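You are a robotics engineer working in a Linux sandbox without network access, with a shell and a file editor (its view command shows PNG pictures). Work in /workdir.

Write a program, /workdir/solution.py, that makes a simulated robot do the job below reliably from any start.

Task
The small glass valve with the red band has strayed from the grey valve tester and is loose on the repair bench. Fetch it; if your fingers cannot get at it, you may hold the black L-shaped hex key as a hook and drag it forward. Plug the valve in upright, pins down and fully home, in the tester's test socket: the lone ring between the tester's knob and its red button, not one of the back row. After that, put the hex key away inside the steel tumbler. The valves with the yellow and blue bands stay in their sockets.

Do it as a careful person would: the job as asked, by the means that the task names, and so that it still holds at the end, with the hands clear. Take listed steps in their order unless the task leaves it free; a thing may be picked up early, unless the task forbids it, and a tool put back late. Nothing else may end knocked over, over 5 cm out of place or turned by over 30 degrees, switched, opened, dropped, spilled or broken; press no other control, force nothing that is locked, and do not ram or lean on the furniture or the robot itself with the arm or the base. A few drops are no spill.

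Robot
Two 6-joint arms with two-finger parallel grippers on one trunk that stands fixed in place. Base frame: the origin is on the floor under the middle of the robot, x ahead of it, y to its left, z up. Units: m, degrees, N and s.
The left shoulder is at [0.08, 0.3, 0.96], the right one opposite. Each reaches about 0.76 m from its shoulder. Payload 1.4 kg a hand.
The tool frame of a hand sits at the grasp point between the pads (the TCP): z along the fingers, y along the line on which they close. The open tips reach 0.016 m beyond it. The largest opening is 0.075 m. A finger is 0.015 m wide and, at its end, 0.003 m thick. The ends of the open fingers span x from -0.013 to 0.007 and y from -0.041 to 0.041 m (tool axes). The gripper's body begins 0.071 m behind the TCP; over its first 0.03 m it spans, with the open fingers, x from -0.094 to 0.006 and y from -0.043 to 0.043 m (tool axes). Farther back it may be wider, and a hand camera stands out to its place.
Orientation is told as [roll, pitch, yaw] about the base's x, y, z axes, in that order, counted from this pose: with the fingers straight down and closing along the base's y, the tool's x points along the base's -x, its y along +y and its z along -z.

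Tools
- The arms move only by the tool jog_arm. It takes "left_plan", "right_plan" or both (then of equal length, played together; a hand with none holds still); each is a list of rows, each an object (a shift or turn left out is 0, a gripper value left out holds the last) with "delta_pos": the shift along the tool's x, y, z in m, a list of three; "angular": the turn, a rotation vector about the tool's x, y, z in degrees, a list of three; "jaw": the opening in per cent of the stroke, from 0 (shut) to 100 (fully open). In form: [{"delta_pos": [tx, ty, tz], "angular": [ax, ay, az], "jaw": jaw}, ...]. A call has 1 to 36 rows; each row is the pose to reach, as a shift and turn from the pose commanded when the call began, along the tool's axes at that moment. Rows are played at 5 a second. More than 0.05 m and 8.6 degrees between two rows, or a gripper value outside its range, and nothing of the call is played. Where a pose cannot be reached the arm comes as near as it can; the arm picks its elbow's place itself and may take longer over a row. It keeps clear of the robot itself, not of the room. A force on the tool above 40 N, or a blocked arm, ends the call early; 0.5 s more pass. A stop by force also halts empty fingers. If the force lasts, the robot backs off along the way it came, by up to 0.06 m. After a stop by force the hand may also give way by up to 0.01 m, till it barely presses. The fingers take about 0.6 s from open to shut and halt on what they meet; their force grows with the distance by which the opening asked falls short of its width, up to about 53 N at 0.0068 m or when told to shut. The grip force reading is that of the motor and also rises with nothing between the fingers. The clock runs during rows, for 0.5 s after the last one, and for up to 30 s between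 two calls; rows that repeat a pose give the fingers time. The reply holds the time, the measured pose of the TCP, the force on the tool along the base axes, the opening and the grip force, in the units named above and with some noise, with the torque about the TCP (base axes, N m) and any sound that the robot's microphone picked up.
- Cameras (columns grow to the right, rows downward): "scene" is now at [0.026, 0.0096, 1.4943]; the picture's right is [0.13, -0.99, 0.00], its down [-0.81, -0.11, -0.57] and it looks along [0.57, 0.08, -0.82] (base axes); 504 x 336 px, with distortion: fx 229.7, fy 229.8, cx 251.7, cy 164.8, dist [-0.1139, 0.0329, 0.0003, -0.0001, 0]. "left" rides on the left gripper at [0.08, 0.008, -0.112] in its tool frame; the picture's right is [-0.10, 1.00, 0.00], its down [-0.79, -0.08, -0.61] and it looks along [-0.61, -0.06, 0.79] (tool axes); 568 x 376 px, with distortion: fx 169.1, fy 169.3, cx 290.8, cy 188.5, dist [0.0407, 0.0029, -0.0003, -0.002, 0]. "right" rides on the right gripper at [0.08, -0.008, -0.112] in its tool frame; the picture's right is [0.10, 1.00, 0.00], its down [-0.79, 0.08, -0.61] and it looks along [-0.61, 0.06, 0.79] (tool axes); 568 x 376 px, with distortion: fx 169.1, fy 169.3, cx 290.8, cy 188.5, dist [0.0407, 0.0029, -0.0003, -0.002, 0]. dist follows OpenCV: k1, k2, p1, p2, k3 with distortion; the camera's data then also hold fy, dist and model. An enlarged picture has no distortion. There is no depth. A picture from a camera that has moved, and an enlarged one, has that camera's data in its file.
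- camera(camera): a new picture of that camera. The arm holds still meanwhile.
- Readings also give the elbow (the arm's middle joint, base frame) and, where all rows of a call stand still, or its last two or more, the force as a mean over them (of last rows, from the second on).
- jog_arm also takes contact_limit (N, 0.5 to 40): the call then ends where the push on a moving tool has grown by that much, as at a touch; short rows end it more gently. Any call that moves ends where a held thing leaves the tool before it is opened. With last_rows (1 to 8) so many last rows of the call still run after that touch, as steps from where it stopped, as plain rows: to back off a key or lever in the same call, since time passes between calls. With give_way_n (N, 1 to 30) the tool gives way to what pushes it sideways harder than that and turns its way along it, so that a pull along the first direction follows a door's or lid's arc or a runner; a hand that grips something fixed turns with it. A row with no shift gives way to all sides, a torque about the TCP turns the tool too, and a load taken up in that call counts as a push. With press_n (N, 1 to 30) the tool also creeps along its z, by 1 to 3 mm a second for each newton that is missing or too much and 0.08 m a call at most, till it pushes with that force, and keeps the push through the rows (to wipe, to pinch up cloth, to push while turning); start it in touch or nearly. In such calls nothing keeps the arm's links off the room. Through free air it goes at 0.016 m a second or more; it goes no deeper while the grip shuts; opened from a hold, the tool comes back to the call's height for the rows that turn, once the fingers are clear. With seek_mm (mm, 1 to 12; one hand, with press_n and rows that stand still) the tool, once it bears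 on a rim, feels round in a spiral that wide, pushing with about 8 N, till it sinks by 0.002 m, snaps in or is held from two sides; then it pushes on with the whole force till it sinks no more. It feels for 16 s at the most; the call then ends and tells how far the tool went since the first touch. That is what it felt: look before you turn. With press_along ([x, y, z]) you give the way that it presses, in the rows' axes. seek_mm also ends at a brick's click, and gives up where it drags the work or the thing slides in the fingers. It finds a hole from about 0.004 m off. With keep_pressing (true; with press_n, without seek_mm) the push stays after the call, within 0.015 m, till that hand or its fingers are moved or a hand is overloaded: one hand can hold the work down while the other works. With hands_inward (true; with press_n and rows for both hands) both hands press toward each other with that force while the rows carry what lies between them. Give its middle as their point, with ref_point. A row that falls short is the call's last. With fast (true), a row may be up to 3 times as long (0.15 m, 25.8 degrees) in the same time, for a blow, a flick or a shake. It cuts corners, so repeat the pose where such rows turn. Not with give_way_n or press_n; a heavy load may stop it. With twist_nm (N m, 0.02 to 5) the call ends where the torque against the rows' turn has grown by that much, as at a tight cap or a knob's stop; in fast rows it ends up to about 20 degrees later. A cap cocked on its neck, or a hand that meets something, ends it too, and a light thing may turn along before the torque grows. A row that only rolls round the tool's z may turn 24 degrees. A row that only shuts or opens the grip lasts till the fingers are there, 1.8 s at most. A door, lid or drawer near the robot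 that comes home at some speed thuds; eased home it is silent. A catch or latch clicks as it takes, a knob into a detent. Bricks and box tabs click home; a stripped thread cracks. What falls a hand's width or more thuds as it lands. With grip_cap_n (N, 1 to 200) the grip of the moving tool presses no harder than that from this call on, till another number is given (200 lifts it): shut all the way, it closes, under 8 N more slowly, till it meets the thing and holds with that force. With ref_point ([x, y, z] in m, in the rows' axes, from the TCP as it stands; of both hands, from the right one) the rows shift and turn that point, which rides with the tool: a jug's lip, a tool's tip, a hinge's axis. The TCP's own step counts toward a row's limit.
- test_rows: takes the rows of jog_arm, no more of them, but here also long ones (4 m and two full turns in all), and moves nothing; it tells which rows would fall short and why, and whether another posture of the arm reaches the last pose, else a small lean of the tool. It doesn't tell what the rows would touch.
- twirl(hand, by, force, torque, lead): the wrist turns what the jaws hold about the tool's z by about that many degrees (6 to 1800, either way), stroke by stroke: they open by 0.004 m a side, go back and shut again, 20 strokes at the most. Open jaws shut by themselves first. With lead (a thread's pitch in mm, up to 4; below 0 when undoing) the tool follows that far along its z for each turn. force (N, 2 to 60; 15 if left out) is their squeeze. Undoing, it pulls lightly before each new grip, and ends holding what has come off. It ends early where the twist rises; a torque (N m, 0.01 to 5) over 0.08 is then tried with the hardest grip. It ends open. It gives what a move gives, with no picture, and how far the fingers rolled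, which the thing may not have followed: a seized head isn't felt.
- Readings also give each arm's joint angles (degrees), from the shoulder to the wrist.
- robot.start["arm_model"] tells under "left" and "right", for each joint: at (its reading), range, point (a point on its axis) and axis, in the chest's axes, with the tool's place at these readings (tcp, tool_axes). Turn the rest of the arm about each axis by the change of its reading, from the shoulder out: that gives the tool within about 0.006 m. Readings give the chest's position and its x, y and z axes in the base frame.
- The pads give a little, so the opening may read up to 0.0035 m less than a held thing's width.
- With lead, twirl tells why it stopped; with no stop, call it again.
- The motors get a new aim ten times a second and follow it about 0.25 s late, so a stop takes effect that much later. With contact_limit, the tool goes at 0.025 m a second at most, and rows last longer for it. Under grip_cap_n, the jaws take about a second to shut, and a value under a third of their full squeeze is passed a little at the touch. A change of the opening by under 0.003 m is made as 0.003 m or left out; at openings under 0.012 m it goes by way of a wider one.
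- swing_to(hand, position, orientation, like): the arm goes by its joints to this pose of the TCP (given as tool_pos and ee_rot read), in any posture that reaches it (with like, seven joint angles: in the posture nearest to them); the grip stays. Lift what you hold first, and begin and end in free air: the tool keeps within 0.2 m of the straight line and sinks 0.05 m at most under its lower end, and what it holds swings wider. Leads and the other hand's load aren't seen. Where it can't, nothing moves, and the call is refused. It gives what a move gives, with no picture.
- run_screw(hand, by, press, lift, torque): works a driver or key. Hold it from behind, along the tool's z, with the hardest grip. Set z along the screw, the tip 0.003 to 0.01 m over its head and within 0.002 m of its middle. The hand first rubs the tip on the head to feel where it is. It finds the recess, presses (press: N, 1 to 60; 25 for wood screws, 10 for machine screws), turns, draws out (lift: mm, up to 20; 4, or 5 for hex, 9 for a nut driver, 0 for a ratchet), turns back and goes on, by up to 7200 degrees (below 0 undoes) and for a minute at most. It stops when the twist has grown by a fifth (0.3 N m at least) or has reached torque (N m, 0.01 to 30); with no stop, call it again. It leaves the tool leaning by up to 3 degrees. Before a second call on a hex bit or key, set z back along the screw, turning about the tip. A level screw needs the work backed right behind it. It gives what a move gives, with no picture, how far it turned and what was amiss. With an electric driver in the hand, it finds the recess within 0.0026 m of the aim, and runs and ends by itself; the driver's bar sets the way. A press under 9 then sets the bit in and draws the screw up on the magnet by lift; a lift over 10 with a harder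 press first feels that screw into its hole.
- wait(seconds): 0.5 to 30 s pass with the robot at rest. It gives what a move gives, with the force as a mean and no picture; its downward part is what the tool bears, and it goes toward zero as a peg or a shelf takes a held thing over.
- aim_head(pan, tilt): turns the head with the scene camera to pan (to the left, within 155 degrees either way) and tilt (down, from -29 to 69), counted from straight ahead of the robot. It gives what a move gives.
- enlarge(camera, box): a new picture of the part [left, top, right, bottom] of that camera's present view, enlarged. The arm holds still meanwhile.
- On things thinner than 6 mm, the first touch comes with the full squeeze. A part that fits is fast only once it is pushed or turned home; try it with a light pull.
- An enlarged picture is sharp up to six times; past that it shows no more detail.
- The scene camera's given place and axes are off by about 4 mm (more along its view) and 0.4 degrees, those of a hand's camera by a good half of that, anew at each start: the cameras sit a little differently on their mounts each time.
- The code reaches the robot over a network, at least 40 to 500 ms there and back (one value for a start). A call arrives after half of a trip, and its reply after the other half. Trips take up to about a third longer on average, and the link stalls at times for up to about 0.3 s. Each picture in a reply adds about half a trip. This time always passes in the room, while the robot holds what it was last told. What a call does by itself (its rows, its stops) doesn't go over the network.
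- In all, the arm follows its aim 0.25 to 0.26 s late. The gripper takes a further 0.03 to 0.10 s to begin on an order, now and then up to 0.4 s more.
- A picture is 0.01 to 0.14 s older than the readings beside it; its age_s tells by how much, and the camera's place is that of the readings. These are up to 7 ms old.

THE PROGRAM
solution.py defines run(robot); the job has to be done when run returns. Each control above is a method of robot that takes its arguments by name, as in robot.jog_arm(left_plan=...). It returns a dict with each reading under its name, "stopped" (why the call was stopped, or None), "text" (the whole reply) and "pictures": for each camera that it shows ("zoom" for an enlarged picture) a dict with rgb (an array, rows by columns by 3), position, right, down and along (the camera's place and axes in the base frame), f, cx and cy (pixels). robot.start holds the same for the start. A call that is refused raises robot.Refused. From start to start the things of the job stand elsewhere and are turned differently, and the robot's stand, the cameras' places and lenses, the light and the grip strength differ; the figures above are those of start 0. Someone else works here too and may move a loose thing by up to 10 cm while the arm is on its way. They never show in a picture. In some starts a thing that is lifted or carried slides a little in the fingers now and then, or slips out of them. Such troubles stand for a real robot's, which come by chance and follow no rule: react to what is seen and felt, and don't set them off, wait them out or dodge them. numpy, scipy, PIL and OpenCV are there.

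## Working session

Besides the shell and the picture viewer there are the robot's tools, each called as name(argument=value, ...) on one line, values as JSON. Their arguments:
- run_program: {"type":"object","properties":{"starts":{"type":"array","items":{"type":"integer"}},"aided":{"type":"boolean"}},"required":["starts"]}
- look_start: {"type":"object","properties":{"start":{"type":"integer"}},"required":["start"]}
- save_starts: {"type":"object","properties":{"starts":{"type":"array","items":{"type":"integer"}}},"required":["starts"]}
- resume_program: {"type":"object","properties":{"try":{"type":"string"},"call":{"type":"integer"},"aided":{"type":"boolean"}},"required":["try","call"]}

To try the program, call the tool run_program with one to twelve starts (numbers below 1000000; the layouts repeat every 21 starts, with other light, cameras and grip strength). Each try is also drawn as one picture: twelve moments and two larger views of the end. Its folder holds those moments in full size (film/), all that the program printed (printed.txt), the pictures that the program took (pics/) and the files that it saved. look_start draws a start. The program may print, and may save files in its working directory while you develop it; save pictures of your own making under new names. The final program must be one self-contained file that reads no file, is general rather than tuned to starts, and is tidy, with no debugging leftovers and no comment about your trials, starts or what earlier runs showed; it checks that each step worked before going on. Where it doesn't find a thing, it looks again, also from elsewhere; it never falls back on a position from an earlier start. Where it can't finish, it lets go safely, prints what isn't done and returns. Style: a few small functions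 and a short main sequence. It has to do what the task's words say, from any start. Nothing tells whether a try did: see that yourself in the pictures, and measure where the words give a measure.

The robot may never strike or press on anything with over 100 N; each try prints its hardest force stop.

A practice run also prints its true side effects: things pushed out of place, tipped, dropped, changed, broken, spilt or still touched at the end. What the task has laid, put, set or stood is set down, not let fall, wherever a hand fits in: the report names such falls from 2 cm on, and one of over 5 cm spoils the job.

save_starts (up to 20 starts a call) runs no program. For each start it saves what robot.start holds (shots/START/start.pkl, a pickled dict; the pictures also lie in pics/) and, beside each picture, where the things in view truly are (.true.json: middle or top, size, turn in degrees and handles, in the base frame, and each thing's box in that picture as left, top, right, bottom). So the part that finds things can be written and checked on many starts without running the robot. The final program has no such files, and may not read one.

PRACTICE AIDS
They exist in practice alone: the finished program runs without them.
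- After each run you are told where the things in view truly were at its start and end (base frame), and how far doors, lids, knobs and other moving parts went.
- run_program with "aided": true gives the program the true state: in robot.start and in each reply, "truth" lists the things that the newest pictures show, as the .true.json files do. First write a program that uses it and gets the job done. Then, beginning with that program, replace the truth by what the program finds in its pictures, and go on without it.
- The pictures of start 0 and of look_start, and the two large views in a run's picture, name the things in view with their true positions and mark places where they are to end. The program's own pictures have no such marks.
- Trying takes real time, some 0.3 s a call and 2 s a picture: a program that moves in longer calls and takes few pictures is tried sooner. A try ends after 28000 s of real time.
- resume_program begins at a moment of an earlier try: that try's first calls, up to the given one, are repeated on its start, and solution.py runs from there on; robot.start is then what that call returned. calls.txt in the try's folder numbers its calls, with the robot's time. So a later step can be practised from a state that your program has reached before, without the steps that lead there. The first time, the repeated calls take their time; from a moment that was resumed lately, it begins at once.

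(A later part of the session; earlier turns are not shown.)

```bash
cd /workdir; cat src/d_find.py
```

```text
# ---------------------------------------------------------------- finding the loose things
# The valve's frame has its origin at the pins' tips and z toward its top. The key's frame has
# its origin in the bend, z along the long arm and the short arm along y.

VALVE_RADIUS, BAND, MICA = 0.0107, np.array([0.0098, 0.0168]), 0.0515
VALVE_GRIP, DOME = 0.043 * Z, 0.057 * Z
KEY_LONG, KEY_SHORT, KEY_HALF = 0.092, 0.033, 0.0025
KEY_BODY = np.array([KEY_SHORT * Y, 0 * Z, KEY_LONG * Z])
KEY_LINE = np.r_[np.outer(np.linspace(0.012, KEY_LONG - 0.004, 9), Z),
                 np.outer(np.linspace(0.012, KEY_SHORT - 0.004, 3), Y)]
KEY_BESIDE = 0.0075 * np.repeat([Y, Z], [9, 3], axis=0)
TUMBLER_RADIUS, TUMBLER_BORE = 0.0372, 0.0315
TUMBLER_RIM, TUMBLER_FLOOR = BENCH + 0.087, BENCH + 0.005
WORK_AREA = np.array([[-0.19, -0.45], [0.19, 0.55]])


def lying(position, heading, flip=0):
    """Pose of a thing whose z lies level toward a heading; its x points down unless flipped."""
    return pose(shift=position) @ about(Z, heading) @ about(Y, 90) @ about(Z, flip)


def in_work_area(points):
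    return ((points[..., :2] > WORK_AREA[0]) & (points[..., :2] < WORK_AREA[1])).all(-1)


def on_tester(points, margin=0.0):
    return (np.abs(points[..., :2] - [0.05, -0.04]) < np.array([0.11, 0.2]) + margin).all(-1)


def bench_cells(height, step):
    cells = grid(*(np.arange(low, high, step) for low, high in WORK_AREA.T), [height])
    return cells[~on_tester(cells)]


def best_match(score, poses, count, turns, steps):
    """Take so many of the best poses and nudge them, along the bench and about the vertical,
    toward a higher score. Returns the best pose and its score."""
    if not len(poses):
        return None, 0
    matches = []
    for best in poses[np.argsort(-score(poses))[:count]]:
        for turn, step in zip(turns, steps):
            nudges = grid(*[np.arange(-3, 4) * step] * 2, np.unique(np.arange(-2, 3) * turn))
            nearby = pivot(best[:3, 3], nudges[:, 2:] * Z, nudges * [1, 1, 0]) @ best
            scores = score(nearby)
            best = nearby[np.argmax(scores)]
        matches.append((best, scores.max()))
    return max(matches, key=lambda match: match[1])


def band_outline(eye):
    """The red band's outline as seen from a point, in the valve's frame."""
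    edge = np.degrees(np.arccos(min(1, VALVE_RADIUS / size(eye[:2]))))
    arc = about(Z, bearing(eye) + edge * np.linspace(-0.8, 0.8, 10))[:, :3, 0]
    sides = about(Z, bearing(eye) + edge * np.repeat([1, -1], 6))[:, :3, 0]
    heights = np.r_[np.repeat(BAND, 10), np.tile(np.linspace(*BAND, 10)[2:-2], 2)]
    tangents = np.r_[np.cross(Z, arc), np.cross(arc, Z), np.outer(np.repeat([1, -1], 6), Z)]
    return VALVE_RADIUS * np.r_[arc, arc, sides] + np.outer(heights, Z), tangents


def band_edges(view, valve, search):
    """Points of the band's outline, their normals, the distances along these at which the picture
    shows its edges, and which are on its sides. It is looked for as far as search from its pose."""
    scale = view.scale(valve[:3, 3])
    points, tangents = band_outline(place(inverse(valve), view.eye))
    pixels, normals, weights = outline_in(view, place(valve, points), tangents @ valve[:3, :3].T)
    red = blurred(view.rgb @ RED, max(0.8, 0.0003 * scale))
    reddest = sample(red, pixels + search * scale * circle(8)[:, None, :2]).max(initial=5)
    slope = slopes(red / reddest)
    pixels = pixels + match_outline(slope, pixels, normals, weights, search * scale)[0]
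    steps = np.linspace(-1, 1, 41) * max(2, 0.001 * scale)
    found = sample(slope, pixels[:, None] + steps[:, None] * normals[:, None])
    across = (found * normals[:, None]).sum(-1)
    best = across.argmax(1)
    good = (across.max(1) > max(0.04, 0.35 * np.percentile(across.max(1), 75))) & (best % 40 > 0)
    good &= good.mean() > 0.4
    distances = (pixels * normals).sum(-1) + steps[best]
    return points[good], normals[good], distances[good], tangents[good, 2] ** 2


def trace_band(views, start, doubt):
    """Fit the valve's pose to the red band's edges. doubt: how far the band may be turned about,
    and shifted along, the axes of start. Returns the pose and each view's share of edges seen."""
    middle, values = pose(shift=BAND.mean() * Z), np.zeros(7)
    scales = [view.scale(start[:3, 3]) for view in views]

    def valve(values):
        return start @ middle @ pose(values[..., :3], values[..., 3:6]) @ inverse(middle)

    def model(values):      # the last value tells how much narrower shade makes the band look
        parts = [(view.project(place(valve(values), points)) * normals).sum(-1)
                 + scale * sides * values[..., 6:]
                 for view, scale, (points, normals, _, sides) in zip(views, scales, edges)]
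        return np.concatenate(parts, -1)

    for search in (3 * max(doubt[3:]), 0.003):
        edges = [band_edges(view, valve(values), search) for view in views]
        counts = [len(edge[0]) for edge in edges]
        if any(counts):
            values, _, _ = estimate(model, np.concatenate([edge[2] for edge in edges]),
                                    np.repeat(0.4 + 0.0002 * np.array(scales), counts),
                                    np.zeros(7), np.diag([*doubt, 0.001]) ** 2)
    return valve(values), np.array(counts) / 32


def on_socket(view):
    """The view, shifted so that the test socket falls exactly where the picture shows it."""
    outline = outline_in(view, *mark_outline("socket", view.eye))
    slope = slopes(view.brightness(), 1.2)
    shift, share = match_outline(slope, *outline, 0.003 * view.scale(0 * Z))
    x, y = view.lens[:2, 2] + shift * (share > 0.45)
    return View(dict(view.picture, cx=x, cy=y), view.pose)


def body_score(view, valves):
    """How well the view shows, at these poses, a bright mica arc between a grey dome and a grey
    core, with the wooden bench beside them."""
    blur = max(0.5, 0.0004 * view.scale(valves[0, :3, 3]))
    warmth, light = view.warmth(blur), np.log(blurred(view.rgb, blur) + 4)[..., 1:].mean(-1)
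    eyes = unit(place(inverse(valves), view.eye) - MICA * Z)
    facing = valves @ pose(np.outer(bearing(eyes), Z), MICA * Z)
    dome = facing @ pose(np.outer(np.degrees(np.arcsin(eyes[:, 2])), -Y), 0.0045 * Z)
    arc = about(Z, np.linspace(-60, 60, 9))[:, :3, 0]
    spokes = about(X, np.linspace(-100, 100, 9))[:, :3, 2]
    mica, over, under = (view.at(light, place(facing, radius * arc + height * Z))
                         for radius, height in ((0.0089, 0), (0.0083, 0.002), (0.0103, -0.0016)))
    ridge = np.clip(np.minimum(mica - over, mica - under).reshape(-1, 3, 3).mean(-1) / 0.25, -1, 1)
    outside, inside = (view.at(warmth, place(dome, radius * spokes)) for radius in (0.0125, 0.006))
    beside, core = (view.at(warmth, place(facing, grid([0], [-y, y], [-0.021, -0.017, -0.013])))
                    for y in (0.0085, 0.002))
    grey = np.clip(np.c_[outside - inside, beside - core].reshape(-1, 5, 3).mean(-1) / 0.45, -1, 1)
    return np.nan_to_num(ridge.min(-1) + ridge.mean(-1) + 2 * grey.mean(-1)) / 4


def likeliest_body(view):
    """The best match for a valve that stands on the bench, and its score."""
    height, width = view.rgb.shape[:2]
    pixels = grid(np.arange(0, width, 1.6), np.arange(0, height, 1.6))
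    feet = view.on_level(pixels, BENCH + MICA) - MICA * Z
    plugged = clearance(view.on_level(pixels, MICA)[:, None], FITTINGS) < 0.01
    steep = unit(view.eye - feet)[:, 2] > 0.52
    valves = pose(shift=feet[in_work_area(feet) & ~on_tester(feet) & ~plugged & steep])
    return best_match(partial(body_score, view), valves, 3, [0], [0.0004])


def red_spots(view):
    """Middles of the red patches that are about as large as the band, with the level under each."""
    strength = blurred(view.rgb @ RED, 0.8)
    for pixel, area in zip(*blobs((view.redness(1) > 0.35) & (strength > 8))):
        level = 0 if on_tester(view.on_level(pixel, 0.012)[0]) else BENCH
        spot = view.on_level(pixel, level + BAND.mean())[0]
        scale = view.scale(spot)
        is_button = size(pixel - view.project(MARKS["button"][0] + 0.004 * Z)[0]) < 0.015 * scale
        if in_work_area(spot) and area > 8 and 4e-5 < area / scale ** 2 < 8e-4 and not is_button:
            yield spot, level


def match_glass(view, valve, reach):
    """How well the outline of the glass's top fits within reach of this pose, and at what shift."""
    dome = place(valve, DOME)
    toward, scale = unit(view.eye - dome), view.scale(dome)
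    side = unit(np.cross(valve[:3, 2], toward))
    angles = np.r_[[-90] * 6, np.linspace(-75, 75, 12), [90] * 6]
    spokes = about(toward, angles)[:, :3, :3] @ np.cross(toward, side)
    depths = np.r_[np.linspace(0.02, 0.003, 6), [0] * 12, np.linspace(0.003, 0.02, 6)]
    points = dome + 0.0102 * spokes - np.outer(depths, valve[:3, 2])
    pixels, normals, _ = outline_in(view, points, np.cross(spokes, toward))
    shifts = scale * grid(*[np.arange(-reach, reach, 0.0003)] * 2)
    fits = edge_fit(view, pixels + shifts[:, None], normals, scale).reshape(-1, 4, 6).mean(-1)
    scores = (fits.min(-1) + fits.mean(-1)) / 2
    return scores.max(), shifts[np.argmax(scores)]


def fit_valve(view, spot, level):
    """Pose of a standing or lying valve whose band shows at a spot, and how well it fits."""
    upright = spot + 0.008 * unit((spot - view.eye) * [1, 1, 0])
    flat = view.on_level(view.project(spot), level + 1.6 * VALVE_RADIUS)[0] - 0.6 * VALVE_RADIUS * Z
    starts = [(pose(shift=upright), [0.5, 0.5, 0.01, 0.003, 0.003, 0.001])]
    starts += [(lying(flat, heading), [15, 1, 0.01, 0.001, 0.003, 0.003])
               for heading in range(0, 180, 30)]
    valve, share = max((trace_band([view], start @ pose(shift=-BAND.mean() * Z), doubt)
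                        for start, doubt in starts), key=lambda fit: fit[1])
    if valve[2, 2] > 0.7:
        return pose(shift=valve[:3, 3] * [1, 1, 0] + level * Z), share[0]
    ends = valve @ pose([[0, 0, 0], [180, 0, 0]], [[0, 0, 0], [0, 0, BAND.sum()]])
    return max(ends, key=lambda end: match_glass(view, end, 0.006)[0]), share[0]


def spot_valve(camera, view):
    """The valve's pose, by its body or else by its red band; or None."""
    valve, score = likeliest_body(view)
    if score > 0.5:
        valve, score = likeliest_body(camera.zoom(valve[:3, 3] + 0.04 * Z, 0.12))
        if score > 0.72:
            return valve
    for spot, _ in red_spots(view):
        close = camera.zoom(spot, 0.17)
        for spot, level in red_spots(close):
            valve, share = fit_valve(close, spot, level)
            if share > 0.6:
                return valve
    return None


def confirm_valve(arm, valve):
    """The valve's pose if the hand's camera shows the outline of its glass there, else None. What
    little it is off is put down to the arm."""
    dome = place(valve, DOME)
    view = arm.camera.zoom(dome, 0.12)
    score, shift = match_glass(view, valve, 0.01)
    if score < 0.54:
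        return None
    arm.correct_by(view, dome, view.project(dome) + shift, 0.0015 * view.scale(dome))
    return valve


def key_score(view, light, keys, hidden=0):
    """How much darker than the bench beside and beyond it every stretch of these keys looks.
    So many of its four stretches may be out of sight, if one end of the long arm shows."""
    beyond = np.array([(KEY_LONG + 0.006) * Z, (KEY_SHORT + 0.006) * Y, -0.008 * Z, -0.008 * Y])
    probes = np.r_[KEY_LINE, KEY_LINE + KEY_BESIDE, KEY_LINE - KEY_BESIDE, beyond]
    values = view.at(light, place(keys, probes))
    middle, one, other, ends = np.split(values, [12, 24, 36], -1)
    stretches = (np.minimum(one, other) - middle).reshape(-1, 4, 3).mean(-1)
    parts = np.ma.masked_invalid(np.c_[stretches, ends - middle[:, [8, 11, 0, 9]]].clip(-0.2, 0.6))
    enough = (parts[:, :4].count(-1) >= 4 - hidden) & (parts[:, 3:5].count(-1) > 0)
    return (parts.min(-1) + parts[:, :4].mean(-1)).filled(0) * enough


def likeliest_key(view):
    """The best match for a thin dark L on the bench, and its score. The dark edge of a plate looks
    much the same, but has wood on one side only."""
    light, cells = blurred(view.brightness(), 0.7), bench_cells(BENCH + KEY_HALF, 0.003)
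    around = view.at(light, cells[:, None] + 0.009 * circle(8))
    ridge = np.nan_to_num(np.minimum(around[:, :4], around[:, 4:]).max(1) - view.at(light, cells))
    cells = cells[np.argsort(-ridge)[:min(600, 1 + (ridge > 0.2).sum())]]
    headings, flips = grid(np.arange(0, 360, 6), [0, 180]).T
    keys = (lying(cells[:, None], headings, flips) @ pose(shift=-0.012 * Z)).reshape(-1, 4, 4)
    key, score = best_match(partial(key_score, view, light), keys, 4, (2, 0.7), (0.0015, 0.0005))
    one, other = (view.at(view.warmth(0.7), place(key, KEY_LINE + side))
                  for side in (KEY_BESIDE, -KEY_BESIDE))
    return key, score - max(0, np.abs(one - other).mean() - 0.3)


def spot_key(camera, view):
    """The key's pose on the bench, or None."""
    key, score = likeliest_key(view)
    if score > 0.55:
        key, score = likeliest_key(camera.zoom(place(key, KEY_BODY).mean(0), 0.22))
    return key if score > 0.85 else None


def confirm_key(arm, key):
    """The key's pose if the hand's camera shows it, past the fingers, about there; else None."""
    view = arm.camera.zoom(place(key, KEY_BODY).mean(0), 0.25)
    light = blurred(view.brightness(), 0.7)
    for finger in np.split(finger_points(arm.opening), 2, axis=1):
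        pixels = view.project(place(arm.tool(), finger.reshape(-1, 3)))
        cv2.fillConvexPoly(light, cv2.convexHull(pixels.astype(np.int32)), np.nan)

    def score(keys):
        astray = size(place(keys - key, KEY_BODY)).mean(-1)
        return key_score(view, light, keys, hidden=2) - 10 * astray

    seen, best = best_match(score, key[None], 1, (2, 1, 0.5), (0.002, 0.001, 0.0005))
    return seen if best > 0.8 else None


def key_edges(view, keys):
    """How well the view shows the edges of these keys, whatever is behind them."""
    def fit(line, half):
        points = place(keys, line)
        pixels, normals, _ = outline_in(view, points, points[:, -1:] - points[:, :1])
        scales = view.scale(points)[..., None]
        sides = [pixels + side * scales * normals for side in (half, -half)]
        return np.mean([edge_fit(view, side, normals, scales.mean()) for side in sides], (0, 2))

    long, short = np.linspace(0.012 * Z, 0.05 * Z, 6), np.linspace(0.011 * Y, 0.031 * Y, 6)
    end = KEY_SHORT * Y + np.linspace(-0.001 * Z, 0.001 * Z, 3)
    beyond = KEY_SHORT * Y + np.linspace(0.002 * Y, 0.005 * Y, 3)
    return (0.3 * fit(long, 0.0022) + 0.5 * fit(short, 0.0022)
            + 0.2 * (fit(end, 0) - np.maximum(fit(beyond, 0.0022), 0)))


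def likeliest_tumbler(view):
    """The best match for a shiny ring round a darker inside, and its score."""
    slope, ring = slopes(view.brightness(), 1), circle(28)

    def score(poses):
        inner = view.project(place(poses, TUMBLER_BORE * ring - 0.0055 * Z))
        outer = view.project(place(poses, TUMBLER_RADIUS * ring - 0.002 * Z))
        normals = (np.roll(inner, 1, -2) - np.roll(inner, -1, -2))[..., ::-1] * [1, -1]
        normals /= size(normals)[..., None] + 1e-9
        inner, outer = ((found * normals).sum(-1) / (size(found) + 0.015)
                        for found in (sample(slope, inner), sample(slope, outer)))
        return (2 * inner * np.abs(inner) + outer ** 2).mean(-1) / 3

    cells = bench_cells(TUMBLER_RIM, 0.0035)
    poses = pose(shift=cells[view.shows(view.project(cells))])
    return best_match(score, poses, 1, (0, 0), (0.001, 0.0003))


def spot_tumbler(camera, view):
    """The pose of the tumbler's rim, or None."""
    rim, score = likeliest_tumbler(view)
    if score > 0.5:
        rim, score = likeliest_tumbler(camera.zoom(rim[:3, 3], 0.3))
    return rim if score > 0.55 else None


def key_on_rim(view, tumbler):
    """Whether a thin dark thing crosses the tumbler's shiny rim."""
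    light = view.at(blurred(view.brightness(), 1), place(tumbler, 0.034 * circle(120) - 0.003 * Z))
    return (np.minimum(np.roll(light, 4), np.roll(light, -4)) - light > 0.45).any()
```

```bash
cd /workdir; cat src/e_plan.py
```

```text
# ---------------------------------------------------------------- planning

def block(middle, half=(0, 0), radius=0.0, top=0.0, hollow=-1.0):
    """An upright obstacle: a box with rounded edges, or a tube if it has a hollow radius."""
    return [*middle[:2], *half, radius, top, hollow]


FLOORS = [block((0, 0), (9, 9), top=BENCH), block((0.05, -0.04), (0.11, 0.2))]  # bench and panel
FITTINGS = [block(MARKS["knob"][0], radius=0.016, top=0.02),
            block((-0.003, -0.145), (0.004, 0.055), 0.012, 0.012),              # buttons and switch
            block((0.115, 0.045), (0, 0.025), 0.013, 0.062)]                    # the other valves
# Only the strip of bench in front of the tester is taken to be bare: low gear may stand beside
# the tester, tall gear farther off.
LOW_GEAR = [block((0.482, 0), (0.5, 9), top=BENCH + 0.048)]
TALL_GEAR = [block((0.7, 0), (0.5, 9), top=0.15), block((0.4, -0.8), (0.48, 0.47), top=0.07),
             block((0.4, -1.02), (0.5, 0.47), top=0.18)]


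def clutter(view, key):
    """Low obstacles wherever the view shows no wood round the key, which is too thin to count."""
    across, along = (np.arange(-0.03, arm + 0.03, 0.003) for arm in (KEY_SHORT, KEY_LONG))
    cells = place(key, grid([0], across, along)).reshape(len(across), len(along), 3)
    warmth = view.at(view.warmth(1), cells)
    wood = np.nanpercentile(warmth, 60)
    covered = grey_closing(np.nan_to_num(warmth, nan=wood), 4) < wood - 0.3
    return [block(cell, radius=0.0015, top=BENCH + 0.008) for cell in cells[covered]]


def clearance(points, blocks):
    """The least distance of a set of points (the last axis but one) from the obstacles."""
    least = np.inf
    for x, y, half_x, half_y, radius, top, hollow in blocks:
        out = np.abs(points[..., :2] - [x, y]) - [half_x, half_y]
        across = size(np.maximum(out, 0)) + np.minimum(out.max(-1), 0)
        beside = np.maximum(across - radius, hollow - across) if hollow > 0 else across - radius
        least = np.minimum(least, np.maximum(beside, points[..., 2] - top).min(-1, initial=np.inf))
    return least


def finger_points(opening):
    """Rows of points round the fingers, from their tips to their roots."""
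    tip = grid([-0.007, 0.007], opening / 2 + np.array([0, 0.003]), [0.016])
    tip[2:, 2] = 0.009                      # the fingers slant, and so do their ends
    root = grid([-0.085, 0], opening / 2 + np.array([0, 0.03]), [-0.071])
    finger = np.linspace(tip, root, 10)
    return np.concatenate([finger, finger * [1, -1, 1]], 1)


def hand_clearance(arm, tools, opening, blocks):
    """How far the hand and its camera stay from the obstacles; the fingertips are left out."""
    body = grid(np.linspace(-0.094, 0.006, 4), np.linspace(-0.045, 0.045, 4), [-0.071, -0.1])
    body[:8:2, 2] = -0.057                  # the fingers' rail slants forward on this side
    wrist = np.vstack([0.035 * circle(6) + [-0.044, 0, z] for z in (-0.14, -0.19)])
    camera = place(arm.mount, grid([-0.014, 0.014], [-0.014, 0.014], [-0.026, 0]))
    stalk = np.linspace(camera.mean(0), [-0.02, 0, -0.14], 5)
    fingers = finger_points(opening)
    bulk = place(tools, np.r_[body, wrist, camera, stalk, fingers[4:].reshape(-1, 3)])
    slim = place(tools, fingers[1:4].reshape(-1, 3))
    return np.minimum(clearance(bulk, blocks + LOW_GEAR + TALL_GEAR), clearance(slim, blocks))


def rate(arm, tools, opening, blocks):
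    """A merit for room and ease at each of these tool poses; -inf for impossible ones."""
    merits = np.full(len(tools), -np.inf)
    wrists = place(tools, np.array([-0.044, 0, -0.167]))
    tips = place(tools, finger_points(opening)[0])
    left = np.flatnonzero((size(wrists - arm.shoulder()) < 0.64) & (wrists[:, 2] > tools[:, 2, 3])
                          & (clearance(tips, FLOORS) > -0.004))
    room = np.minimum(hand_clearance(arm, tools[left], opening, FLOORS + blocks),
                      clearance(tips[left], blocks))
    left, room = left[room > 0.002], room[room > 0.002]
    if len(left):
        joints, reached = arm.solve(tools[left])
        leeway = arm.chain.leeway(joints)
        ease = -(20 / np.maximum(leeway, 3)) ** 1.5 - np.abs(joints[:, 4] - 90) / 60
        risk = (0.013 / np.minimum(room, 0.025)) ** 2
        merits[left] = np.where(reached & (leeway > 3), ease - risk, -np.inf)
    return merits


@dataclass
class Choices:
    """Poses to choose from, each with a merit."""
    poses: np.ndarray
    merits: np.ndarray

    @staticmethod
    def only(one):
        return Choices(one[None], np.zeros(1))

    def shun(self, one, by):
        """Think less of this pose, and of those like it."""
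        self.merits -= by * np.exp(-size(gap(self.poses, one) / np.repeat([0.015, 15], 3)) ** 2)


def options(arm, thing, places, holds, blocks):
    """Tool poses, and their merits, by the thing's place, its spin and the hold on it."""
    tools = (places.poses[:, None] @ thing.spins)[:, :, None] @ holds.poses
    merits = rate(arm, tools.reshape(-1, 4, 4), thing.gape, blocks).reshape(tools.shape[:3])
    return tools, merits + places.merits[:, None, None] + holds.merits


def best_tool(arm, thing, places, hold, blocks):
    """The best tool pose at which a thing, held so, is at one of the places."""
    tools, merits = options(arm, thing, places, Choices.only(hold), blocks)
    if np.isinf(merits.max()):
        raise Trouble(f"the {arm.side} hand has no room there with the {thing.name}")
    return tools.reshape(-1, 4, 4)[np.argmax(merits)]


def plan(arms, thing, at, targets, blocks, close_up):
    """An arm and a hold that take a thing to a target, and None. Where that can't be done well
    in one go, they take it to a resting place for a second go, which is returned instead."""
    def table(places, more_blocks=()):
        merits = [options(arm, thing, places, thing.holds, [*blocks, *more_blocks])[1]
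                  for arm in arms]
        return np.max(merits, axis=2)

    takes = table(thing.starts(at)).max(1, keepdims=True)
    if thing is KEY:
        takes = np.maximum(table(thing.starts(at), clutter(close_up, at)), takes - 20)
    puts = np.where(thing.final, table(targets).max(1, keepdims=True), -np.inf)
    totals = takes + puts
    if totals.max() < -7:
        free = clearance(place(thing.rests.poses, thing.body), blocks) > 0.03
        rests = table(thing.rests) + np.where(free, 0, -np.inf)[:, None]
        second_goes = (rests + puts).max((0, 2))[:, None] - 3
        totals = np.concatenate([totals, takes + rests + second_goes], 1)
    if np.isinf(totals.max()):
        raise Trouble(f"no hand gets at the {thing.name}")
    arm, rest, hold = np.unravel_index(np.argmax(totals), totals.shape)
    return arms[arm], thing.holds.poses[hold], thing.rests.poses[rest - 1] if rest else None


def room_along(arm, starts, ends, blocks):
    """How far the hand and its load stay from the obstacles on straight ways, joint-wise."""
    tools, blocks = arm.tool(np.linspace(*np.broadcast_arrays(starts, ends), 24)), FLOORS + blocks
    tips = place(tools, np.r_[finger_points(arm.opening)[0], arm.load])
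    return np.minimum(hand_clearance(arm, tools, arm.opening, blocks),
                      clearance(tips, blocks + LOW_GEAR + TALL_GEAR)).min(0)


def travel(arm, goal, blocks=None, low=False):
    """Go to these joint angles by a way that keeps the hand and its load over the obstacles;
    if none are given, over the height of them all."""
    up, down = (arm.column(joints, 0.24)[::2] for joints in (arm.commanded, goal))
    lifts = grid(range(len(up)), range(len(down)))
    lifts = lifts[np.argsort(lifts.sum(1), kind="stable")]
    starts, ends = up[lifts[:, 0]], down[lifts[:, 1]]
    room = room_along(arm, starts, ends, blocks or [block((0, 0), (9, 9), top=0.066)])
    room[np.minimum(arm.chain.leeway(starts), arm.chain.leeway(ends)) < 0] = -1
    first, last = lifts[np.argmax(np.minimum(room, 0.016 if low else 0.028))]
    arm.go(*up[:first + 1], *down[last::-1])


def lookouts(arm):
    """Joint angles high over the bench from which the hand's camera looks down at it."""
    rows = grid([-0.2, -0.12, -0.04, 0.04], np.arange(-0.3, 0.5, 0.09), [0.14, 0.19],
                [-25, 0, 25], [0, 22, 44], [-70, -35, 0, 35, 70])
    points, (turn, lean, roll) = rows[:, :3], rows[:, 3:].T
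    tools = pointing(points, bearing(points - arm.shoulder()) + turn, lean, roll)
    joints, reached = arm.solve(tools[hand_clearance(arm, tools, STROKE, FITTINGS) > 0.05])
    return joints[reached & (arm.chain.leeway(joints) > 8)]


def in_sight(arm, joints, points):
    """Which of the points the hand's camera would see, past its own fingers, from these angles."""
    local = place(inverse(arm.tool(joints) @ arm.mount), points)
    across, down = np.moveaxis(local[..., :2] / np.maximum(local[..., 2:], 1e-6), -1, 0)
    framed = (np.abs(across) < 1.4) & (down > -0.95)
    return framed & (down < np.abs(across) / 3 - 0.15) & (size(local) < 0.45)


def survey(arm, count):
    """Lookouts that together show the bench round the tester from above, from the right and from
    the left, so that nothing stays hidden behind the gear on it."""
    joints, cells = lookouts(arm), bench_cells(BENCH, 0.04)
    rays = unit((arm.tool(joints) @ arm.mount)[:, None, :3, 3] - cells)
    slants = np.maximum(rays @ np.transpose([Z, [-0.1, -0.7, 0.7], [-0.1, 0.7, 0.7]]), 0)
    whole = np.all([in_sight(arm, joints, cells + 0.06 * side) for side in circle(4)], 0)
    shown = whole[..., None] * slants ** [1, 8, 8]
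    unseen = np.exp(-size(cells - [-0.05, 0.2, 0]) ** 2 / 0.1)[:, None] * [3, 1, 1]
    for _ in range(count):
        best = np.argmax((shown * unseen).sum((1, 2)))
        unseen *= 1 - shown[best]
        yield joints[best]


def spread_out(rows, count):
    """So many of the rows as differ most from each other, beginning with a middling one."""
    chosen = [np.argmin(size(rows - rows.mean(0)))] if len(rows) else []
    while len(chosen) < min(count, len(rows)):
        chosen.append(np.argmax(size(rows[:, None] - rows[chosen]).min(1)))
    return rows[chosen]
```

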